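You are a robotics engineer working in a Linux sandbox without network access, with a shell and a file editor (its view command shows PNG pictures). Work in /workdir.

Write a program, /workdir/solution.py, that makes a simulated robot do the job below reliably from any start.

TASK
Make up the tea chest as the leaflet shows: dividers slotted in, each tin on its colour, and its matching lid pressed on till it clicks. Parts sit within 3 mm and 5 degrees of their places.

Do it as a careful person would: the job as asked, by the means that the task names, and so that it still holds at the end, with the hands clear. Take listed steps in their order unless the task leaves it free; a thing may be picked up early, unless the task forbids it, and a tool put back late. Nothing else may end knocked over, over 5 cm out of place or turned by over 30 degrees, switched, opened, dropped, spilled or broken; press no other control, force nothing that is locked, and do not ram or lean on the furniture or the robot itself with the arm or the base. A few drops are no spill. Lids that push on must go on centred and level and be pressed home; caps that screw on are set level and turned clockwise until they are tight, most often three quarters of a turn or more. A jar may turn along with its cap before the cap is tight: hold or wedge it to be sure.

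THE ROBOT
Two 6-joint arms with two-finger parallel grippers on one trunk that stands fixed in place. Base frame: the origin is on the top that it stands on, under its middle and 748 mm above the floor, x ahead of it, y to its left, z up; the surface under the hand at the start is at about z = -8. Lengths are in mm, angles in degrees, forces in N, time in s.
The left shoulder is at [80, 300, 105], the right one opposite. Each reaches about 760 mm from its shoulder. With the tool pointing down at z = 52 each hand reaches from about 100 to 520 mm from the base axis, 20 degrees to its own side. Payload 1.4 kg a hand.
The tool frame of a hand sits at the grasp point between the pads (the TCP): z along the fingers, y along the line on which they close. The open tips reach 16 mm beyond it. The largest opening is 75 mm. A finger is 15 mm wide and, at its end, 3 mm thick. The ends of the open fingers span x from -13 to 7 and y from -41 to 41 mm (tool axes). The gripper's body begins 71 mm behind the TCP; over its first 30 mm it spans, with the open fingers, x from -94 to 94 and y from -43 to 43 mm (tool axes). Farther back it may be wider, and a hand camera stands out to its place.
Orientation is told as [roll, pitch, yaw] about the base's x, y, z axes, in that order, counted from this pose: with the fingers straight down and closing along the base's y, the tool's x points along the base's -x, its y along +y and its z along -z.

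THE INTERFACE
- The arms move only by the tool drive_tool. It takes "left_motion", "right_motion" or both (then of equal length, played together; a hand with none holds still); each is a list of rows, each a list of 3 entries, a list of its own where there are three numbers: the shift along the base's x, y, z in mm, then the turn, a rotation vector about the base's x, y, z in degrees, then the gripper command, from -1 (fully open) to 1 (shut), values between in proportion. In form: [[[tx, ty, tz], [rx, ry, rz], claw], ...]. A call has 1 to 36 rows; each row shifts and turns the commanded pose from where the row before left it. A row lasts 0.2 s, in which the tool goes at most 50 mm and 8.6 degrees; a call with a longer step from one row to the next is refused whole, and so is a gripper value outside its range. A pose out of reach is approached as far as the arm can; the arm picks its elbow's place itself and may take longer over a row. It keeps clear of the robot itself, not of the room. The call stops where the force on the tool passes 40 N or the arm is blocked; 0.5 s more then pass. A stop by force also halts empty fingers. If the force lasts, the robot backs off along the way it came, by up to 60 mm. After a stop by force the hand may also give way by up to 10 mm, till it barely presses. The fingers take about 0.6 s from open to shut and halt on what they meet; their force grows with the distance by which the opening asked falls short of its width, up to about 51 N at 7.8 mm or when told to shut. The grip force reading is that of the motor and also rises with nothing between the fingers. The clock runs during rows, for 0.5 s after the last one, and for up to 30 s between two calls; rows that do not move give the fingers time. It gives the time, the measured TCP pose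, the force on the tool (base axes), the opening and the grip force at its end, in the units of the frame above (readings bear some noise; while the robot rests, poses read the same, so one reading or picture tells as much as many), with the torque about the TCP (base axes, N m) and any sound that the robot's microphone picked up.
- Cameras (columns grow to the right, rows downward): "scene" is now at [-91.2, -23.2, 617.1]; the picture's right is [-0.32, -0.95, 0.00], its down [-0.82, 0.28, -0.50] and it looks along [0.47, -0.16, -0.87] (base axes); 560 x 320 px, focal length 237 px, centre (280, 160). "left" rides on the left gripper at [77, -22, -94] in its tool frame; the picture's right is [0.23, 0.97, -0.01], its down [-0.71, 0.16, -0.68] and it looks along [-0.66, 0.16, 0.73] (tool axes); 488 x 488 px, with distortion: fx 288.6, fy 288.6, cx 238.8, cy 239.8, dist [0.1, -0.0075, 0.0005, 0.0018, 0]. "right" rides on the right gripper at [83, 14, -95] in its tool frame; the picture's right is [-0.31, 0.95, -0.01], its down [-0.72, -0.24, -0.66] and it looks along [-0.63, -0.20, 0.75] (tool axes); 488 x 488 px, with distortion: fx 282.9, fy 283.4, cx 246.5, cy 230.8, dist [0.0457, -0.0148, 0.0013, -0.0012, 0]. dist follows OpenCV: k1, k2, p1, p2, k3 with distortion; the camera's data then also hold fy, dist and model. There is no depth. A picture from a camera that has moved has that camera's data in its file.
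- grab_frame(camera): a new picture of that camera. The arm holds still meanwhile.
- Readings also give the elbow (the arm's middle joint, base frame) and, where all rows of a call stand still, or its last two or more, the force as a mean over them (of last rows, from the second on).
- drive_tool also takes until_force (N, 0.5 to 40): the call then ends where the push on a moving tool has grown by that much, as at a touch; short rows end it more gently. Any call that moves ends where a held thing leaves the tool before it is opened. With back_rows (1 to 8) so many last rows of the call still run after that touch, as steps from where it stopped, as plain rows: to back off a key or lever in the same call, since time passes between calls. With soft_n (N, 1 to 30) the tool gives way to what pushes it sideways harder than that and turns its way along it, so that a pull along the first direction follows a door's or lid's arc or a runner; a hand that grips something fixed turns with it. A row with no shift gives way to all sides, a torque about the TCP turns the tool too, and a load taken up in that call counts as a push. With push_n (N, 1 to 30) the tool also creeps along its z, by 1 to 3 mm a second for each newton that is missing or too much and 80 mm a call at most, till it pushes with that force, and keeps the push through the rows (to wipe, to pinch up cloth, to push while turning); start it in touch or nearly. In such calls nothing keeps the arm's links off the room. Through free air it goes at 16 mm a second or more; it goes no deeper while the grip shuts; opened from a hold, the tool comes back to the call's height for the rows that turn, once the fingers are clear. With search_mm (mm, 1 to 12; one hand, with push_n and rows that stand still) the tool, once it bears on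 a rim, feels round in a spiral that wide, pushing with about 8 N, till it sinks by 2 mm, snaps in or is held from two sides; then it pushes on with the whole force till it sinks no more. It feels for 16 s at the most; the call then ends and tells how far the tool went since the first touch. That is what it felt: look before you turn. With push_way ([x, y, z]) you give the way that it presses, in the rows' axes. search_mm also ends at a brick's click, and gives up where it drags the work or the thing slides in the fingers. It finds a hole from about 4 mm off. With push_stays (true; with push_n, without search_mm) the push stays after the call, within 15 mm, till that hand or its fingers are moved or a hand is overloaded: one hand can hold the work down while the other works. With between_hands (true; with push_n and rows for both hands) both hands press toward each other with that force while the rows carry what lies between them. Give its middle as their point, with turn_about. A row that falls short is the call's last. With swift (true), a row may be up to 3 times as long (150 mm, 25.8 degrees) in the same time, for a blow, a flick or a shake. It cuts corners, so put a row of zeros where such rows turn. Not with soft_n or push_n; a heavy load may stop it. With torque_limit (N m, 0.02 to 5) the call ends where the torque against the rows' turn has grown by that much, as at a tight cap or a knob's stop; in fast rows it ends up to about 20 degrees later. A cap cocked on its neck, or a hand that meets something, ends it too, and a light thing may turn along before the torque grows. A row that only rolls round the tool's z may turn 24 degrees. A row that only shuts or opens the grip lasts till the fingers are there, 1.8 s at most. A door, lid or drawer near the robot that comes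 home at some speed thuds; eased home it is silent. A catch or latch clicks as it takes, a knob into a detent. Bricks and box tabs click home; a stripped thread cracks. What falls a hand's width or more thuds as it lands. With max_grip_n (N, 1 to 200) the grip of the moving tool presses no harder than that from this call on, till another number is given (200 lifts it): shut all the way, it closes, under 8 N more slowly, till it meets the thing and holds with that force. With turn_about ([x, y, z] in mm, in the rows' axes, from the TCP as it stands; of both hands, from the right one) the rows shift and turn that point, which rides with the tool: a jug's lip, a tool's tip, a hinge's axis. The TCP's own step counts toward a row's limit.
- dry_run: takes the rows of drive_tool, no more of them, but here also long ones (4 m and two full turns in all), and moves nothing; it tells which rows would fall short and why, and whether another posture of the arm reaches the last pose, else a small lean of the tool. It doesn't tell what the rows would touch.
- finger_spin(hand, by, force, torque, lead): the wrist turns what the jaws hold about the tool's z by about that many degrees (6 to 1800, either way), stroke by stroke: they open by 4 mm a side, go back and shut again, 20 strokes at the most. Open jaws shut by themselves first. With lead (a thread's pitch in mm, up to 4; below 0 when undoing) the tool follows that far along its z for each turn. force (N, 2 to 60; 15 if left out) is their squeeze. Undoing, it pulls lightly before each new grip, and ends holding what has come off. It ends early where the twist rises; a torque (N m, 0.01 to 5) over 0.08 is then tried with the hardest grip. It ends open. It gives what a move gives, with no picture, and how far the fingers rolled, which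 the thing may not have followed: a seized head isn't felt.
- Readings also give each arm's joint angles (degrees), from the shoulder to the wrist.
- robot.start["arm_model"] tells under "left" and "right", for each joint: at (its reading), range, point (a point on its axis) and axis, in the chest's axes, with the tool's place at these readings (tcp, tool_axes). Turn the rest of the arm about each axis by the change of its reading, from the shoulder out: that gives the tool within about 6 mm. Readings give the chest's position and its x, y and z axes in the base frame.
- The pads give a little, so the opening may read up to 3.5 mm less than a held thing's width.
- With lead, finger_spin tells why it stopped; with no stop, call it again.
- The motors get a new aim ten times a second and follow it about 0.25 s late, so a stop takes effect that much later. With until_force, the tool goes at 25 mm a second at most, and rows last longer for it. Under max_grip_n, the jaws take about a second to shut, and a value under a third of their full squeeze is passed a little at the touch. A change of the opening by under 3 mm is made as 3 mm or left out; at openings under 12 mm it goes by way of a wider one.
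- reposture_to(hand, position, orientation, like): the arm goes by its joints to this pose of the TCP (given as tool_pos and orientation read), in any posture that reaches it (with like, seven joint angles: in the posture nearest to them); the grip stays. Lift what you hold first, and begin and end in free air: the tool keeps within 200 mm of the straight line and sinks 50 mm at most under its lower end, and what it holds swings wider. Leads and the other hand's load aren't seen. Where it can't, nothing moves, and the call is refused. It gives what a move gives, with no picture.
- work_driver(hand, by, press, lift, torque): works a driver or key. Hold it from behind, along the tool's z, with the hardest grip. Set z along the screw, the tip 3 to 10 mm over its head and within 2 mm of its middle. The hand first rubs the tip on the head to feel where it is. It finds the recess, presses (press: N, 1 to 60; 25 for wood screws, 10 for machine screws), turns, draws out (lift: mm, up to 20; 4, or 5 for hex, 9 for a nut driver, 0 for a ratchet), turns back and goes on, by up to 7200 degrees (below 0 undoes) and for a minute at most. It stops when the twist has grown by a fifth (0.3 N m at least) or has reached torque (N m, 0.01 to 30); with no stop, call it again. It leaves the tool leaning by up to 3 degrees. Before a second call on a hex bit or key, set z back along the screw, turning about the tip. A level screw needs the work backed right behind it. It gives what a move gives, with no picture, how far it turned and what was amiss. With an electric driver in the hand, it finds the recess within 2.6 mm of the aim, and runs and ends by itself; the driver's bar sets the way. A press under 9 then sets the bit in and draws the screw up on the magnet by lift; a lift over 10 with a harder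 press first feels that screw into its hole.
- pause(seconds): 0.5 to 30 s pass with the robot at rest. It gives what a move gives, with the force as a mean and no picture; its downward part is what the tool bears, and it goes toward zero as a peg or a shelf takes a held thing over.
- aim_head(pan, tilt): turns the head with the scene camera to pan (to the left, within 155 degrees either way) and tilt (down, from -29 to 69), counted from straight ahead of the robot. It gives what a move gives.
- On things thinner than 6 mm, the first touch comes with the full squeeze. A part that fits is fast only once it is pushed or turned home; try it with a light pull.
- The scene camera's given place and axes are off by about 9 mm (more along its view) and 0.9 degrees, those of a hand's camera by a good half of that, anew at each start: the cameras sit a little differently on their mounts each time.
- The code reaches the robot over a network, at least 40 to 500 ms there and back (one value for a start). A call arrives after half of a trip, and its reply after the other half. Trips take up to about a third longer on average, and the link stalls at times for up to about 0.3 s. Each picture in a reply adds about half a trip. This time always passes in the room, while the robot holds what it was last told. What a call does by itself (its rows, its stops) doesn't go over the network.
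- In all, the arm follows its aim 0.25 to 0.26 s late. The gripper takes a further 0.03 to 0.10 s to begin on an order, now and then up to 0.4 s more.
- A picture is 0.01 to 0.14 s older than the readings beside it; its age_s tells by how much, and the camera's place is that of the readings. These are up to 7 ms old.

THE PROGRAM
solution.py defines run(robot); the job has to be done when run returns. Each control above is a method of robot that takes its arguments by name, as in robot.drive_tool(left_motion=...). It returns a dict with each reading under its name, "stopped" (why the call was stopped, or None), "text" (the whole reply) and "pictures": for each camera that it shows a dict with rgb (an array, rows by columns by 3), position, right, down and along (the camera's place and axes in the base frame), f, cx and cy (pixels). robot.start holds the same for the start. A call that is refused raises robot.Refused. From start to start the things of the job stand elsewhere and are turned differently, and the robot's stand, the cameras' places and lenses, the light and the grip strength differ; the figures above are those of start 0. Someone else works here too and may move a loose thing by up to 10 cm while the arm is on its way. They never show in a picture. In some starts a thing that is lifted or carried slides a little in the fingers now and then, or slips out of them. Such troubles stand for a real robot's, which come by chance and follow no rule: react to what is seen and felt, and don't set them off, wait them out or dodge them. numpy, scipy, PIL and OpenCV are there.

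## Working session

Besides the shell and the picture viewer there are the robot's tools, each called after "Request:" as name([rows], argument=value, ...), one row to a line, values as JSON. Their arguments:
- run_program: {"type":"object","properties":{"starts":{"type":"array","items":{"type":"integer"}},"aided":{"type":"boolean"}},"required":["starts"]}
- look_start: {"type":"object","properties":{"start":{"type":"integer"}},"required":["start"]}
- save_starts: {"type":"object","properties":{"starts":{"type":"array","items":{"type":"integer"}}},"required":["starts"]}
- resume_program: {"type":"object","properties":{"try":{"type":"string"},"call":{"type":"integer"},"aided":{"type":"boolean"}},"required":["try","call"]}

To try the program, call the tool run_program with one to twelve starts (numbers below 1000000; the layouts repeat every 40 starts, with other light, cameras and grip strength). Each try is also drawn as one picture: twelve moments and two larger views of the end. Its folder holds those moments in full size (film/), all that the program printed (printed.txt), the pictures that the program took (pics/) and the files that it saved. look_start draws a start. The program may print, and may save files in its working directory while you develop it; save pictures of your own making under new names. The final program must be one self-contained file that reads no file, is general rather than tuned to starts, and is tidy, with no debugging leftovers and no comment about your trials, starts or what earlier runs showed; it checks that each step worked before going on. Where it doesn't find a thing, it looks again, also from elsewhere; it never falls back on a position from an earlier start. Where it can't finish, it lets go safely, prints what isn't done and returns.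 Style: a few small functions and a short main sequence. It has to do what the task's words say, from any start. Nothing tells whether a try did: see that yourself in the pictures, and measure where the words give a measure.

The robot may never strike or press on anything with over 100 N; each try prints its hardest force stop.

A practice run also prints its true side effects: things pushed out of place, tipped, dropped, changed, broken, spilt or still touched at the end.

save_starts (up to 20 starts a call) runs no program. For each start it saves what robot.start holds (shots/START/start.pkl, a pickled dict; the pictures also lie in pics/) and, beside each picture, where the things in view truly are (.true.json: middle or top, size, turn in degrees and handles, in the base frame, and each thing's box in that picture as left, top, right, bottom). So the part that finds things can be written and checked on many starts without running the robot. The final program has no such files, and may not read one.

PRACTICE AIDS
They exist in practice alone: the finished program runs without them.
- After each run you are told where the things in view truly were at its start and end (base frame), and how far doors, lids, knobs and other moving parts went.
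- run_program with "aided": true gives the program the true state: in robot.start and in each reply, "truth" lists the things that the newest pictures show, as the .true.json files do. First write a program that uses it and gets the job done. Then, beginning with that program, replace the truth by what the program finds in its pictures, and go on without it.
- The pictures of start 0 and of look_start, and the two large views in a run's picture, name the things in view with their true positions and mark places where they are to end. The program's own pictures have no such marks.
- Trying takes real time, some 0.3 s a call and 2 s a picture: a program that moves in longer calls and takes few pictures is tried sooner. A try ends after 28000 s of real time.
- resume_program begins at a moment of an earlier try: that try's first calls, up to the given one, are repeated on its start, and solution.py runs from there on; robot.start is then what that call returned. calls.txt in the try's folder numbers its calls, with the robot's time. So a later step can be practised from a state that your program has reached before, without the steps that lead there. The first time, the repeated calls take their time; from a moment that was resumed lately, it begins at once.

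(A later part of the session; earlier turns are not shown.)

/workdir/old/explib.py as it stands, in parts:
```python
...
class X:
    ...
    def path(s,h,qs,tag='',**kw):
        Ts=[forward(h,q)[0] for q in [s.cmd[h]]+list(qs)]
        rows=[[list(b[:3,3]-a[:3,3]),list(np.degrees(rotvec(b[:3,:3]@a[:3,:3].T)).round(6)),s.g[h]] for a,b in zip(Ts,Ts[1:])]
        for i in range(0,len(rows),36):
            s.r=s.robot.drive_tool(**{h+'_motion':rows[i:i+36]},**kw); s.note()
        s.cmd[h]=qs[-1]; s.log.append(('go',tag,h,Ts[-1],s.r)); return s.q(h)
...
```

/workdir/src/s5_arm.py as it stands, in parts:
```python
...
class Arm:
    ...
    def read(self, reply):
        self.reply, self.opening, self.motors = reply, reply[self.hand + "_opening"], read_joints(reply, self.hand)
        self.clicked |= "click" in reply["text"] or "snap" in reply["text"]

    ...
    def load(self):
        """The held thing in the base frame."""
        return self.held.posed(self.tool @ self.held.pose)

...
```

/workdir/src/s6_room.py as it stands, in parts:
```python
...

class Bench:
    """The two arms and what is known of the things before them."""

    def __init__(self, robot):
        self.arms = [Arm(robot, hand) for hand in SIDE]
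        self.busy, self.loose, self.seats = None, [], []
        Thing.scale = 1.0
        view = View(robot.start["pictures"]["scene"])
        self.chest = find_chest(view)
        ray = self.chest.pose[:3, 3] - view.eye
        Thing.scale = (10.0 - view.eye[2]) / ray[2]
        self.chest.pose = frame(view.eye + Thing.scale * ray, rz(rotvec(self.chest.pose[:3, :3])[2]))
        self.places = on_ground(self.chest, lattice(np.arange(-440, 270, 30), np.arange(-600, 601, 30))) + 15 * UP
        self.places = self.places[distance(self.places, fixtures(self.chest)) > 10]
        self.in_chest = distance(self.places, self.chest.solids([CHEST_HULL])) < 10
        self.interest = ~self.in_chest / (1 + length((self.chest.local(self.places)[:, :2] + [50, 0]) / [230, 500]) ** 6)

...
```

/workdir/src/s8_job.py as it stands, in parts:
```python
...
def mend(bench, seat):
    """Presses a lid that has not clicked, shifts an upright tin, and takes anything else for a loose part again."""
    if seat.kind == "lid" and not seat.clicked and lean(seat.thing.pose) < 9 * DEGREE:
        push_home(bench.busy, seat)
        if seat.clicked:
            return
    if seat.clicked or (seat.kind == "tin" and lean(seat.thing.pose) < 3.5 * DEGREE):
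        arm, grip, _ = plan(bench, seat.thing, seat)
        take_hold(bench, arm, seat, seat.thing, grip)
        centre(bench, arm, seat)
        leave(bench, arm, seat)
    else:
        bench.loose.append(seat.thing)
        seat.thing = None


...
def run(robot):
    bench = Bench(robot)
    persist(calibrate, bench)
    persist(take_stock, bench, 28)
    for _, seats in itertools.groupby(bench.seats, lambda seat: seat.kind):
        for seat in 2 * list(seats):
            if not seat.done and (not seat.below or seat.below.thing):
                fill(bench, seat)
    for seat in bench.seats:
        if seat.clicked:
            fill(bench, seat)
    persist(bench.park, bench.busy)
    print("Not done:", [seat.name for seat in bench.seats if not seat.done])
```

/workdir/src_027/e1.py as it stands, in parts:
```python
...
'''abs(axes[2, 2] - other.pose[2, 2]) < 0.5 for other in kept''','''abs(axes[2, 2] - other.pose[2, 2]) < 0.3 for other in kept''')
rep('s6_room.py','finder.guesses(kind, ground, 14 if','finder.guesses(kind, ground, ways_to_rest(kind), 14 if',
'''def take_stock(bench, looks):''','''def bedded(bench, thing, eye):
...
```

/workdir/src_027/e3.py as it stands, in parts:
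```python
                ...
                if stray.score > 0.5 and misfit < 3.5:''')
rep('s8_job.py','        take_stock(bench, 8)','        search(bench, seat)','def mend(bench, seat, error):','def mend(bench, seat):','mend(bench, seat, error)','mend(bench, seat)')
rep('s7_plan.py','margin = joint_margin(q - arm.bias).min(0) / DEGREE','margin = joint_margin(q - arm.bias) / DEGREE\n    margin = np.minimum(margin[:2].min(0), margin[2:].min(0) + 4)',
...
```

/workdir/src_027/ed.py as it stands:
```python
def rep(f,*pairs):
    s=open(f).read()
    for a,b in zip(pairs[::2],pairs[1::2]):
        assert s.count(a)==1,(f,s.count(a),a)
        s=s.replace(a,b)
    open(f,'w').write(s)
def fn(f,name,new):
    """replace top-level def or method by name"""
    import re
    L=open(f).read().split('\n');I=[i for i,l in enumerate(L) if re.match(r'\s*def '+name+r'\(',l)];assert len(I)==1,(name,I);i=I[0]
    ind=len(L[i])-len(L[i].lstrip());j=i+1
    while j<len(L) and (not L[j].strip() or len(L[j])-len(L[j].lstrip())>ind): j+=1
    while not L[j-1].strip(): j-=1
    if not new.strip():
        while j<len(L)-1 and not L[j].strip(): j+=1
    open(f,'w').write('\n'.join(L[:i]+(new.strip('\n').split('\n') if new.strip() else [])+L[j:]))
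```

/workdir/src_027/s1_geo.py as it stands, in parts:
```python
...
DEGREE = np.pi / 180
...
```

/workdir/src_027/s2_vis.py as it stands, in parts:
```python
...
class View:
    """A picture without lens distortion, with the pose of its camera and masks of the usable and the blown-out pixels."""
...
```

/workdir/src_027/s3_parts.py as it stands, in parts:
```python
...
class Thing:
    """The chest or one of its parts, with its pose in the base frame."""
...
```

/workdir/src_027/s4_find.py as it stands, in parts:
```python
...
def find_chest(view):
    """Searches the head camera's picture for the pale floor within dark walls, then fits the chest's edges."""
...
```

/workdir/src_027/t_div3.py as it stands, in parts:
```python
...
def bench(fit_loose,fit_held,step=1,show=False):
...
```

```bash
cd /workdir/src; export OMP_NUM_THREADS=1; ls ../shots | tr '\n' ' '; cat > /tmp/t_cs.py <<'E'
import sys;sys.path.insert(0,'/workdir/src')
from s8_job import *
import pickle,glob,os
o=[]
for d in sorted(glob.glob('/workdir/shots/*/start.pkl'),key=lambda s:int(s.split('/')[-2])):
    s=pickle.load(open(d,'rb'));Thing.scale=1.0
    c=find_chest(View(s['pictures']['scene']));o.append((int(d.split('/')[-2]),round(float(c.score),2),[k for k in s if 'head' in k] and s[[k for k in s if 'head' in k][0]]))
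print(o)
E
python /tmp/t_cs.py; cat s5_arm.py
```

```text
0 1 10 11 12 13 14 15 16 17 18 19 2 20 21 22 23 24 25 26 27 28 29 3 30 31 32 33 34 35 36 37 38 39 4 40 41 42 43 5 6 7 8 9 [(0, 0.79, [-18.6, 60.3]), (1, 0.73, [22.4, 56.7]), (2, 0.8, [6.1, 54.1]), (3, 0.77, [-21.0, 64.2]), (4, 0.77, [10.0, 56.8]), (5, 0.85, [2.1, 51.9]), (6, 0.75, [10.5, 61.0]), (7, 0.74, [26.5, 55.8]), (8, 0.78, [2.1, 55.1]), (9, 0.68, [-11.1, 54.8]), (10, 0.77, [-1.1, 66.9]), (11, 0.83, [6.2, 63.8]), (12, 0.7, [9.1, 54.5]), (13, 0.83, [-0.4, 47.5]), (14, 0.69, [12.5, 60.7]), (15, 0.83, [-8.2, 61.9]), (16, 0.83, [7.9, 54.8]), (17, 0.83, [0.9, 66.2]), (18, 0.81, [9.1, 55.6]), (19, 0.75, [2.8, 57.6]), (20, 0.89, [-9.4, 57.3]), (21, 0.72, [5.9, 54.9]), (22, 0.71, [-20.8, 55.2]), (23, 0.87, [2.5, 58.6]), (24, 0.79, [2.6, 47.4]), (25, 0.79, [-4.2, 58.8]), (26, 0.67, [-10.6, 58.0]), (27, 0.83, [-19.4, 58.9]), (28, 0.78, [-0.1, 61.1]), (29, 0.76, [4.5, 64.5]), (30, 0.81, [13.1, 56.4]), (31, 0.75, [9.6, 55.7]), (32, 0.76, [7.2, 50.0]), (33, 0.81, [-5.7, 53.0]), (34, 0.81, [12.8, 55.1]), (35, 0.73, [13.1, 59.1]), (36, 0.84, [7.2, 55.3]), (37, 0.7, [-12.4, 52.6]), (38, 0.77, [11.0, 56.2]), (39, 0.73, [2.1, 47.0]), (40, 0.85, [-12.4, 58.7]), (41, 0.72, [10.0, 57.6]), (42, 0.77, [8.7, 46.9]), (43, 0.89, [-7.8, 56.8])]
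from s4_find import *  #DEV


# ---------------------------------------------------------------- driving an arm

FRICTION = np.array([0.6, 1.55, 1.1, 1.0, 1.0, 0.9]) * DEGREE
STIFFNESS = np.array([80, 80, 80, 10, 10, 10]) * 1000.0
SHOULDER = np.eye(6)[1]
CRAMPED = 140.0  # Within this reach the hand has little room beside its own arm.
LOOKING_BEND = 22 * DEGREE  # With a straighter elbow the camera's place is too unsure for measuring.


class Arm:
    """One arm. Its joints are given as they truly stand; bias and base tell how its readings differ from that.

    Friction holds a joint till its aim leads it by some angle. The leads that steady moves need and the kicks that
    short pulses need, one for each way, are learnt as the arm moves."""

    def __init__(self, robot, hand):
        self.robot, self.hand = robot, hand
        self.bias, self.base = np.zeros(6), np.eye(4)
        self.mount = undo(read_pose(robot.start, hand)) @ View(robot.start["pictures"][hand]).pose
        self.grey = np.full(3, 0.5)
        self.leads, self.kicks = np.array([-FRICTION, FRICTION]), np.array([FRICTION, FRICTION]) * 1.4
        self.claw, self.held, self.gripped, self.clicked = -1.0, None, None, False
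        self.bound_for, self.dead_ends = np.eye(4), []
        self.read(robot.start)
        self.aim = self.motors

    def read(self, reply):
        self.reply, self.opening, self.motors = reply, reply[self.hand + "_opening"], read_joints(reply, self.hand)
        self.clicked |= "click" in reply["text"] or "snap" in reply["text"]

    @property
    def q(self):
        return self.motors + self.bias

    @property
    def tool(self):
        return self.tool_at(self.q)

    @property
    def load(self):
        """The held thing in the base frame."""
        return self.held.posed(self.tool @ self.held.pose)

    @property
    def slack(self):
        """The aim at which no joint pulls against its friction."""
        return self.motors + self.leads.mean(0)

    def tool_at(self, q):
        return self.base @ forward(self.hand, q)[0]

    def joints_for(self, tool):
        return inverse(self.hand, undo(self.base) @ tool)

    def reach(self, points):
        """The level way from the arm's foot to the points."""
        return (points - arm_base(self.hand)) * [1, 1, 0]

    def joints_near(self, tool, bend=8.5 * DEGREE):
        """The joints for the pose, which is drawn in towards the arm's foot till the elbow bends this much."""
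        reach = self.reach(tool[:3, 3])
        pulls = np.outer(np.arange(np.clip(length(reach) - CRAMPED, 1, 80)), -unit(reach))
        motors = self.joints_for(frame(pulls) @ tool) - self.bias
        return motors[np.argmax((motors[:, 2] > bend) & (motors[:, 3] < JOINT_HIGH[3] - 2.5 * DEGREE))] + self.bias

    def wake(self):
        """Makes the commanded pose known, since rows only tell its changes."""
        reply = self.robot.pause(seconds=0.5)
        self.aim = read_joints(reply, self.hand)
        position, orientation, joints = (reply[self.hand + name] for name in ("_tool_pos", "_orientation", "_joint angles"))
        try:
            self.read(self.robot.reposture_to(hand=self.hand, position=position, orientation=orientation, like=joints))
        except self.robot.Refused:
            self.read(reply)

    def row(self, step):
        return [step[:3].tolist(), (step[3:] / DEGREE).tolist(), self.claw]

    def send(self, aims):
        """Commands the motors to the aims, one row each unless the step is too long for that."""
        aims = np.clip(aims, JOINT_LOW + DEGREE, JOINT_HIGH - DEGREE)
        poses, rows = forward(self.hand, np.vstack([self.aim, aims]))[0], []
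        for step in map(offset, poses, poses[1:]):
            count = int(max(length(step[:3]) / 48, length(step[3:]) / (8.3 * DEGREE))) + 1
            rows += [self.row(step / count)] * count
        self.aim = aims[-1]
        for first in range(0, len(rows), 36):
            try:
                self.read(self.robot.drive_tool(**{self.hand + "_motion": rows[first:first + 36]}))
                stopped = self.reply["stopped"]
            except self.robot.Refused:
                stopped = "a move was refused"
            if stopped or "out of reach" in self.reply["text"]:
                self.wake()
                if stopped or np.abs(self.motors - aims[-1]).max() > 4 * DEGREE:
                    raise self.balked(stopped or "a pose was out of reach")
                break

    def clears_body(self, tools):
        """Whether the robot's guard against meeting itself lets the hand go through these poses to the last one."""
        aims = np.clip(self.joints_for(tools) - self.bias, JOINT_LOW + DEGREE, JOINT_HIGH - DEGREE)
        if keep_out_gap(self, aims + self.bias, self.opening).min() > 22:
            return True
        poses = forward(self.hand, np.vstack([np.linspace(self.aim, aims[0], 9), aims[1:]]))[0]
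        rows = [self.row(step) for step in map(offset, poses, poses[1:])]
        try:
            verdict = self.robot.dry_run(**{self.hand + "_motion": rows})["text"]
        except self.robot.Refused:
            return True
        return not ("body" in verdict and f" {len(rows)} (" in verdict)

    def balked(self, reason):
        """A setback that makes the pose for which the arm was bound less likely to be chosen again."""
        self.dead_ends.append(self.bound_for)
        return Setback(reason)

    def follow(self, path, learn=0.7):
        """Moves along the joint path, each joint led against its friction, and leaves the joints slack at its end."""
        path = np.clip(np.vstack([self.q, path]) - self.bias, JOINT_LOW + 2.5 * DEGREE, JOINT_HIGH - 2.5 * DEGREE)
        ways = np.sign(np.diff(path, axis=0)) * (np.ptp(path, axis=0) > 0.12 * DEGREE)
        aims = path[1:] + self.leads.mean(0) + ways * np.ptp(self.leads, axis=0) / 2
        self.send([*aims, aims[-1], aims[-1], path[-1] + self.leads.mean(0)])
        missed = np.clip(path[-1] - self.motors, -0.5 * DEGREE, 0.5 * DEGREE)
        self.leads = np.clip(self.leads + learn * missed * [ways[-1] < 0, ways[-1] > 0],
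                             [-2 * FRICTION, -0.2 * FRICTION], [0.2 * FRICTION, 2 * FRICTION])

    def glide(self, waypoints, step=22.0, learn=0.5):
        """Moves through the joint waypoints with a soft start and end; step is the mean length of a row."""
        knots = np.vstack([self.q, waypoints])
        marks = np.r_[0, np.cumsum(length(np.diff(knots, axis=0) * [400, 300, 200, 160, 200, 130]) + 1e-6)]
        shares = np.linspace(0, np.pi, int(marks[-1] / step + np.sqrt(marks[-1]) / 4) + 2)[1:]
        path = [np.interp((1 - np.cos(shares)) / 2 * marks[-1], marks, joint) for joint in knots.T]
        self.follow(np.transpose(path), learn)

    def slide(self, tool, learn=0.6):
        """Moves the tool slowly along a straight line."""
        start, twist = self.tool, offset(self.tool, tool)
        self.glide([self.joints_near(nudged(start, share * twist)) for share in (0.25, 0.5, 0.75, 1.0)], 9.0, learn)

    def hovering(self, tool, height):
        """The pose from which the tool gets to the given one by sinking this far."""
        q = self.joints_for(tool)
        return self.tool_at(q + SHOULDER * height / jacobian(self.hand, q, tool[:3, 3])[2, 1])

    def sink(self, depth, pushes=5):
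        """Lowers the tool this far, or till it rests on something. Only the shoulder turns; friction holds the rest."""
        angle = -depth / jacobian(self.hand, self.q, self.tool[:3, 3])[2, 1]
        goal, lead = self.motors[1] + angle, np.ptp(self.leads[:, 1]) / 2
        self.send(self.slack + np.outer(lead + np.linspace(0, angle, int(abs(depth) / 3) + 2), SHOULDER))
        for _ in range(pushes):
            if goal - self.motors[1] > 0.12 * DEGREE:
                self.send([self.aim + SHOULDER * np.clip(goal - self.motors[1], 0.25 * DEGREE, 0.45 * DEGREE)] * 2)
        self.send(np.linspace(self.aim, self.slack, 3)[1:])

    def pulse(self, turns):
        """Turns joints by fractions of a degree: a short kick moves them less than a steady lead would."""
        before, slack, ways = self.motors, self.slack, np.array([turns < 0, turns > 0])
        self.send([slack + np.sign(turns) * (self.kicks * ways).sum(0) + turns * [2, 1.2, 1.2, 1.7, 1.9, 1.9], slack + turns])
        short = (turns - self.motors + before) * np.sign(turns)
        self.kicks = np.clip(self.kicks + 0.9 * short * ways, 0.5 * FRICTION, 2.6 * FRICTION)

    def settle(self, tool, across=0.8, height=2.0, yaw=1.0, point=np.zeros(3)):
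        """Brings a point of the tool to its place in the given pose, to within so many mm and degrees."""
        joints, ways = [1, 3, 4, 5], [0, 1, 2, 5]
        for attempt in range(14):
            here = self.tool @ frame(point)
            twist = offset(here, tool @ frame(point))
            if attempt < 3 and (length(twist[:3]) > 4.5 or length(twist[3:5]) > 1.2 * DEGREE):
                self.slide(tool)
                continue
            levers = jacobian(self.hand, self.q, here[:3, 3])[np.ix_(ways, joints)]
            turns = np.linalg.solve(levers, twist[ways])
            turns *= np.abs(turns) > [height / abs(levers[2, 0]), across / 260, across / 190, yaw * DEGREE]
            if not turns.any() or twist[2] < -5:
                return
            self.pulse(np.clip(turns, -DEGREE, DEGREE) @ np.eye(6)[joints])

    def press(self, force, point):
        """Bears straight down on what lies just under this point of the tool, then eases off."""
        lever = jacobian(self.hand, self.q, move(self.tool, point))[2]
        touching = self.slack + SHOULDER * (np.ptp(self.leads[:, 1]) / 2 - 4.0 / lever[1])
        ramp = np.r_[0, 0, np.linspace(0, 1, int(force / 4) + 2), 1, 1]
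        self.send(touching - np.outer(ramp, force * lever / STIFFNESS))
        self.send(np.linspace(self.aim, self.slack, 4)[1:])

    def set_jaws(self, opening):
        self.claw = float(np.clip(1 - 2 * opening / 76, -1, 1))
        self.send([self.aim] * 2)

    def look(self, past_fingers=True):
        view = View(self.robot.grab_frame(camera=self.hand)["pictures"][self.hand])
        view.pose, view.grey = self.tool @ self.mount, self.grey
        if past_fingers:
            view.mask_own_hand(self.tool, self.opening)
        return view

    def would_show(self, cameras, points, reach, steepness, margin=4):
        """For each camera pose, which of the points would show beside the fingers, near and from steeply enough above."""
        view = View(self.robot.start["pictures"][self.hand])
        view.pose = np.eye(4)
        view.mask_own_hand(undo(self.mount), self.opening)
        view.usable = cv2.erode(view.usable, np.ones((2 * margin + 1,) * 2), borderValue=0)
        ways = points - cameras[:, None, :3, 3]
        return view.shows(ways @ cameras[:, :3, :3]) & (length(ways) < reach) & (unit(ways)[..., 2] < -steepness)

    def measure_mount(self, view):
        """Where the camera sits on the hand, by the open fingers in its picture, and how well they matched."""
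        doubt = doubt_of(7, 0.3, self.tool[:3, 3] - view.eye)
        found, share = fit(view, lambda pose: carried(pose, finger_edges(self.opening)), self.tool, doubt, 8)
        return undo(found) @ view.pose, share


def joint_margin(q):
    return np.minimum(q - JOINT_LOW, JOINT_HIGH - q).min(-1)


def ball_gap(tools, balls, solids, far):
    """The least gap between the solids and balls that ride on the tool, for each of its poses."""
    centres = balls[:, :3] @ np.swapaxes(tools[..., :3, :3], -1, -2) + tools[..., None, :3, 3]
    return np.minimum((distance(centres, solids, far + balls[:, 3].max()) - balls[:, 3]).min(-1), far)


def body_gap(arm, q, opening, solids, far=30.0):
    """The least gap that the arm, short of its fingers, keeps from the solids and its camera from its upper arm."""
    (centres, radii), tools = link_balls(arm.hand, q), arm.tool_at(q)
    links = (distance(centres[..., 4:, :], solids, far + radii.max()) - radii[4:]).min(-1)
    own = (length(centres[..., :7, :] - (tools @ arm.mount)[..., None, :3, 3]) - radii[:7]).min(-1) - 12
    return np.minimum(np.minimum(links, own), ball_gap(tools, hand_balls(opening, arm.mount[:3, 3]), solids, far))


def keep_out_gap(arm, q, opening):
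    """The gap between the hand and the room that it may not enter: round the pole, the feet, its shoulder and the parked arm."""
    idle, tools = -SIDE[arm.hand], forward(arm.hand, q - arm.bias)[0]
    solids = [drum(42, -30, 600), drum(58, -30, 62)]
    solids += [drum(90, 110, 500, *([60, 300 * idle] + reach * rz(idle * PARKING_SWING)[:2, 0])) for reach in (60, 140, 220)]
    for x, y, _ in map(arm_base, SIDE):
        solids += [block((x - 50, y - 107, -30), (x + 38, y + 107, 60)), drum(53, -30, 135, x, y)]
    balls = np.vstack([finger_balls(opening), hand_balls(opening, arm.mount[:3, 3])])
    swung = undo(frame(arm_base(arm.hand), rz(q[..., 0]))) @ tools
    return np.minimum(ball_gap(tools, balls, solids, 30.0), ball_gap(swung, balls, [block((0, -16, -55), (65, 16, 30))], 30.0))


def arm_gap(arm, q, solids, far=30.0):
    """The least gap between the solids and the whole arm with what it holds."""
    balls = finger_balls(arm.opening)
    if arm.held:
        balls = np.vstack([balls, np.pad(arm.held.cloud()[::2], ((0, 0), (0, 1)))])
    return np.minimum(ball_gap(arm.tool_at(q), balls, solids, far), body_gap(arm, q, arm.opening, solids, far))
```

```bash
cd /workdir/src; export OMP_NUM_THREADS=1; cat > /tmp/e.py <<'E'
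import sys;sys.path.insert(0,'/workdir/src')
from ed import *
s=open('s8_job.py').read();assert s.count('3.5 * DEGREE')==2
open('s8_job.py','w').write(s.replace('3.5 * DEGREE','4.5 * DEGREE'))
rep('s8_job.py','''    print("Not done:", [seat.name for seat in bench.seats if not seat.done])''',
'''    undone = [seat.name for seat in bench.seats if not seat.done] if bench.seats else ["all of it, for want of the chest"]
    print("Not done: " + ", ".join(undone) if undone else "The chest is made up.")''')
rep('s6_room.py','''        view = View(robot.start["pictures"]["scene"])
        self.chest = find_chest(view)
''','''        view, self.chest = spot_chest(robot)
''','''class Bench:
''','''def spot_chest(robot):
    """A view of the head's camera and the chest in it. The head looks round as long as the match is poor."""
    views = [View(robot.start["pictures"]["scene"])]
    chests = [find_chest(views[0])]
    for pan in (0, 25, -25):
        if max(chest.score for chest in chests) < 0.58:
            robot.aim_head(pan=pan, tilt=56)
            views.append(View(robot.grab_frame(camera="scene")["pictures"]["scene"]))
            chests.append(find_chest(views[-1]))
    return max(zip(views, chests), key=lambda pair: pair[1].score)


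class Bench:
''')
E
python /tmp/e.py; python t_mock.py; ../build.sh s[1-9]_*.py dbg.py; cat score.py; grep -n "TROUBLES" s1_geo.py
```

```text
lid put_in it does not sit well in the fingers
lid start_in ok
lid centre ok
lid leave ok
lid inspect it is not in its seat
short put_in ok
short start_in ok
short centre ok
short leave ok
short inspect ok
tin put_in it does not sit well in the fingers
tin start_in it does not sit well in the fingers
tin centre ok
tin leave ok
tin inspect it is not in its seat
2071 ../solution.py
from dev import *
import sys,re,collections
CO=['red','blue','yellow','black','purple','white','green','orange']
for d in sorted(glob.glob(f'../runs/{sys.argv[1]}_start*'),key=lambda d:int(d.split('start')[1])):
    run=d.split('/')[-1];L=log(run);T={t['name']:t for l in L if l[0]=='truth' for t in l[1]};i=[l for l in L if l[0]=='look'][-1][3];txt=open(d+'/dbg.txt').read();s=''
    if 'tea chest' in T:
        C=frame(T['tea chest']['centre'],i['chest'][:3,:3]);E=[]
        for c,cell in zip(CO,CELLS):
            t=T.get(c+' tea tin');E.append(length(move(undo(C),t['centre'])[:2]-np.r_[cell]*i['scale']) if t else 99)
        s=str(np.sort(E)[-3:].round(1))
    sb=collections.defaultdict(list)
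    for n,m in re.findall(r'p(\d+)\] SETBACK (.*)',txt): sb[' '.join(m.split()[:5])].append(int(n))
    print(run[9:],s,'plans',txt.count('PLAN'),*[f'{k}{v}' for k,v in sb.items()]);LOGS.clear()
23:TROUBLES = (Setback, ValueError, IndexError)  # The last two come of a picture that leaves nothing to fit.
```

```bash
cd /workdir/src; cat s7_plan.py
```

```text
from s6_room import *  #DEV


# ---------------------------------------------------------------- choosing grips

PAD, TIP_CORNERS = np.array([-1.0, 0.0, 9.0]), np.array([[-4.9, 0, 16], [FINGER_FRONT, 0, 16]])
FINGERTIP = TIP_CORNERS.mean(0)
TIP_HEIGHT = {"long": 21.0, "short": 21.0, "tin": 40.0, "lid": 1.2}
TILTS = np.array([-55, -45, -35, -25, -15, -7, 0, 6, 12, 17, 22, 27, 32, 38, 45, 52, 58]) * DEGREE
GRIP_PLACES = {"long": (0, 28.5, -28.5), "short": (-23,), "tin": (0,), "lid": (0,)}
REGRIP_COST, NO_WAY = 2.5, 1e3


def grips(kind):
    """Tool poses in the part's frame, tilted about the line on which the fingers close. Round parts go any way up."""
    pads = [frame(Thing.scale * np.array([place, 0, TIP_HEIGHT[kind]]) + ((TIP_CORNERS - PAD) @ ry(tilt))[:, 2].max() * UP, ry(-tilt))
            for place in GRIP_PLACES[kind] for tilt in TILTS]
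    if kind in ROUND:
        top = HEIGHT[kind] * Thing.scale * UP
        pads += [frame(top, rx(np.pi)) @ pad for pad in pads]
        pads += [frame(top / 2, ry(tilt * DEGREE)) for tilt in (-120, -105, -90, -75, 75, 90, 105, 120)]
    return np.array(pads) @ frame(axes=DOWN) @ frame(-PAD)


def spins(kind, count=24):
    """The turns about its own z that leave a part as it is."""
    count = count if kind in ROUND else 2
    return frame(axes=rz(np.arange(count) * 2 * np.pi / count))


def backed_off(tools, way):
    """The tool drawn back, halfway between straight up and along its fingers."""
    return frame(way * unit(UP - tools[..., :3, 2])) @ tools


def pose_costs(arm, tools, width, obstacles):
    """How awkward it is to take up or set down a thing this wide with the tool in each of the poses."""
    ground, solids = obstacles
    q = arm.joints_for(np.array([tools, raised(tools, 22), raised(tools, 60), backed_off(tools, 50)]))
    q[1:, ..., 2] = np.maximum(q[1:, ..., 2], JOINT_LOW[2])
    cramped = length(arm.reach(tools[..., :3, 3])) < CRAMPED
    q[2:, cramped, 3] = np.minimum(q[2:, cramped, 3], JOINT_HIGH[3] + arm.bias[3] - 2.5 * DEGREE)
    margin = joint_margin(q - arm.bias) / DEGREE
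    margin = np.minimum(margin[0], margin[1:].min(0) + 4)
    slant = np.arccos(np.clip(-tools[..., 2, 2], -1, 1)) / DEGREE
    costs, possible = np.full(margin.shape, NO_WAY), (margin > 3) & (slant < 64)
    if possible.any():
        q, fingers = q[:, possible], finger_balls(width + 9)
        beside = ball_gap(arm.tool_at(q), fingers, solids, 8.0).min(0)
        below = ball_gap(tools[possible], fingers, ground, 8.0)
        own = keep_out_gap(arm, q, width + 9).min(0)
        body = np.minimum(body_gap(arm, q, width + 9, ground + solids).min(0), own + 5)
        costs[possible] = ((slant[possible] / 24) ** 2 + (6 / margin[possible]) ** 2 + (18 * DEGREE / q[0, :, 2]) ** 3
                           + ((8 - beside) / 7) ** 4 + (np.maximum(22 - body, 0) / 13) ** 3 + 0.1 * q[0, :, 5] ** 2
                           + np.clip(12 - own, 0, 12) / 2 + NO_WAY * ((beside < -3) | (below < -3.5) | (body < 1)))
    for dead_end in arm.dead_ends:
        costs += 6 * np.exp(-(((tools - dead_end) / [0.45, 0.45, 0.45, 45]) ** 2).sum((-2, -1)))
    return costs


def grip_costs(bench, thing, obstacles):
    """For each arm and each grip, the cost at the best spin of the thing."""
    tools = thing.pose @ spins(thing.kind) @ grips(thing.kind)[:, None]
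    return np.array([pose_costs(arm, tools, thing.width, obstacles).min(1) for arm in bench.arms])


def best_spin(arm, thing, grip, obstacles, like=None):
    """The tool's pose in the thing's frame for this grip, spun the handiest way or much like a given pose."""
    options = spins(thing.kind, 72) @ grip
    costs = pose_costs(arm, thing.pose @ options, thing.width, obstacles)
    if like is not None:
        costs += 3 * length((thing.pose @ options - like)[:, :3, 1])
    for option in options[np.argsort(costs)[:np.sum(costs < NO_WAY)]]:
        arm.bound_for = thing.pose @ option
        if arm.clears_body(np.array([backed_off(arm.bound_for, way) for way in (90, 50, 25, -2)])):
            return option
        arm.dead_ends.append(arm.bound_for)
    raise Setback("there is no room for the hand")


def free_spots(bench, kind, solids, count=8):
    """Level places with room for a part: first those that both arms reach well, then those handy for either."""
    local = lattice(np.arange(-330, 100, 12), np.arange(-520, 521, 12))
    room = DIVIDER_HALF.get(kind, 30.0)
    spots = on_ground(bench.chest, local[np.abs(board_margin(local)) > 34])
    gaps = distance(spots + 8 * UP, solids)
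    spots, gaps = spots[gaps > min(room + 8, 42)], gaps[gaps > min(room + 8, 42)]
    reaches = np.array([length((spots - arm_base(hand))[:, :2]) for hand in SIDE])
    chosen = []
    for awkward in itertools.islice(itertools.cycle([reaches.max(0), np.abs(reaches[0] - 300), reaches.max(0), np.abs(reaches[1] - 300)]), count):
        taken = sum(1e3 * (length(spots - spot) < 60) for spot in chosen)
        chosen.append(spots[np.argmin(awkward - 2 * np.minimum(gaps, 70) + taken)])
    return chosen


def stopovers(bench, thing, solids):
    """Batches of poses in which the thing could be set down for a new grip: standing, then on its side."""
    spots = free_spots(bench, thing.kind, solids)
    yaws = bench.chest.pose[:3, :3] @ rz(np.arange(8) * np.pi / 4)
    standing = [thing.posed(frame(spot, yaw)) for spot in spots for yaw in yaws[:1 if thing.kind in ROUND else 4]]
    yield [stop for stop in standing if distance(stop.cloud(), solids).min() > 8]
    if thing.kind in ROUND:
        yield [thing.posed(frame(spot + thing.width / 2 * UP, yaw @ rx(np.pi / 2)) @ frame(-thing.height / 2 * UP))
               for spot in spots[:4] for yaw in yaws]


def resting_place(bench, arm):
    """The handiest free place for what the arm holds."""
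    obstacles, options = bench.obstacles(), spins(arm.held.kind) @ undo(arm.held.pose)
    return min(itertools.chain(*stopovers(bench, arm.held, obstacles[1])),
               key=lambda place: pose_costs(arm, place.pose @ options, place.width, obstacles).min() + 9 * place.on_side)


def plan(bench, thing, seat):
    """The first leg of the cheapest way to the seat: the arm, the grip, and the stopover if one is needed."""
    obstacles = bench.obstacles(thing)
    places = [seat.goal(bench.chest), thing]
    costs = [grip_costs(bench, place, obstacles) for place in places]
    costs[0] = 1.5 * costs[0] + NO_WAY * (grips(thing.kind)[:, 0, 2] > np.sin(40 * DEGREE))
    for batch in itertools.chain([[]], stopovers(bench, thing, obstacles[1])):
        places += batch
        costs += [grip_costs(bench, place, obstacles) for place in batch]
        legs = np.array(costs)[:, None] + np.array(costs) + REGRIP_COST
        onward = np.r_[0.0, np.full(len(places) - 1, np.inf)]
        for _ in range(3):
            onward = np.minimum(onward, (legs.min((2, 3)) + onward).min(1))
        if onward[1] < min(costs[0].min() + costs[1].min() + REGRIP_COST * (2 + 2 * bool(batch)), NO_WAY):
            break
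    if onward[1] >= NO_WAY:
        raise Setback("no grip leads to the seat")
    onward[1] = np.inf
    stop, arm, grip = np.unravel_index(np.argmin(legs[1] + onward[:, None, None]), legs[1].shape)
    return bench.arms[arm], grips(thing.kind)[grip], places[stop] if stop else None
```

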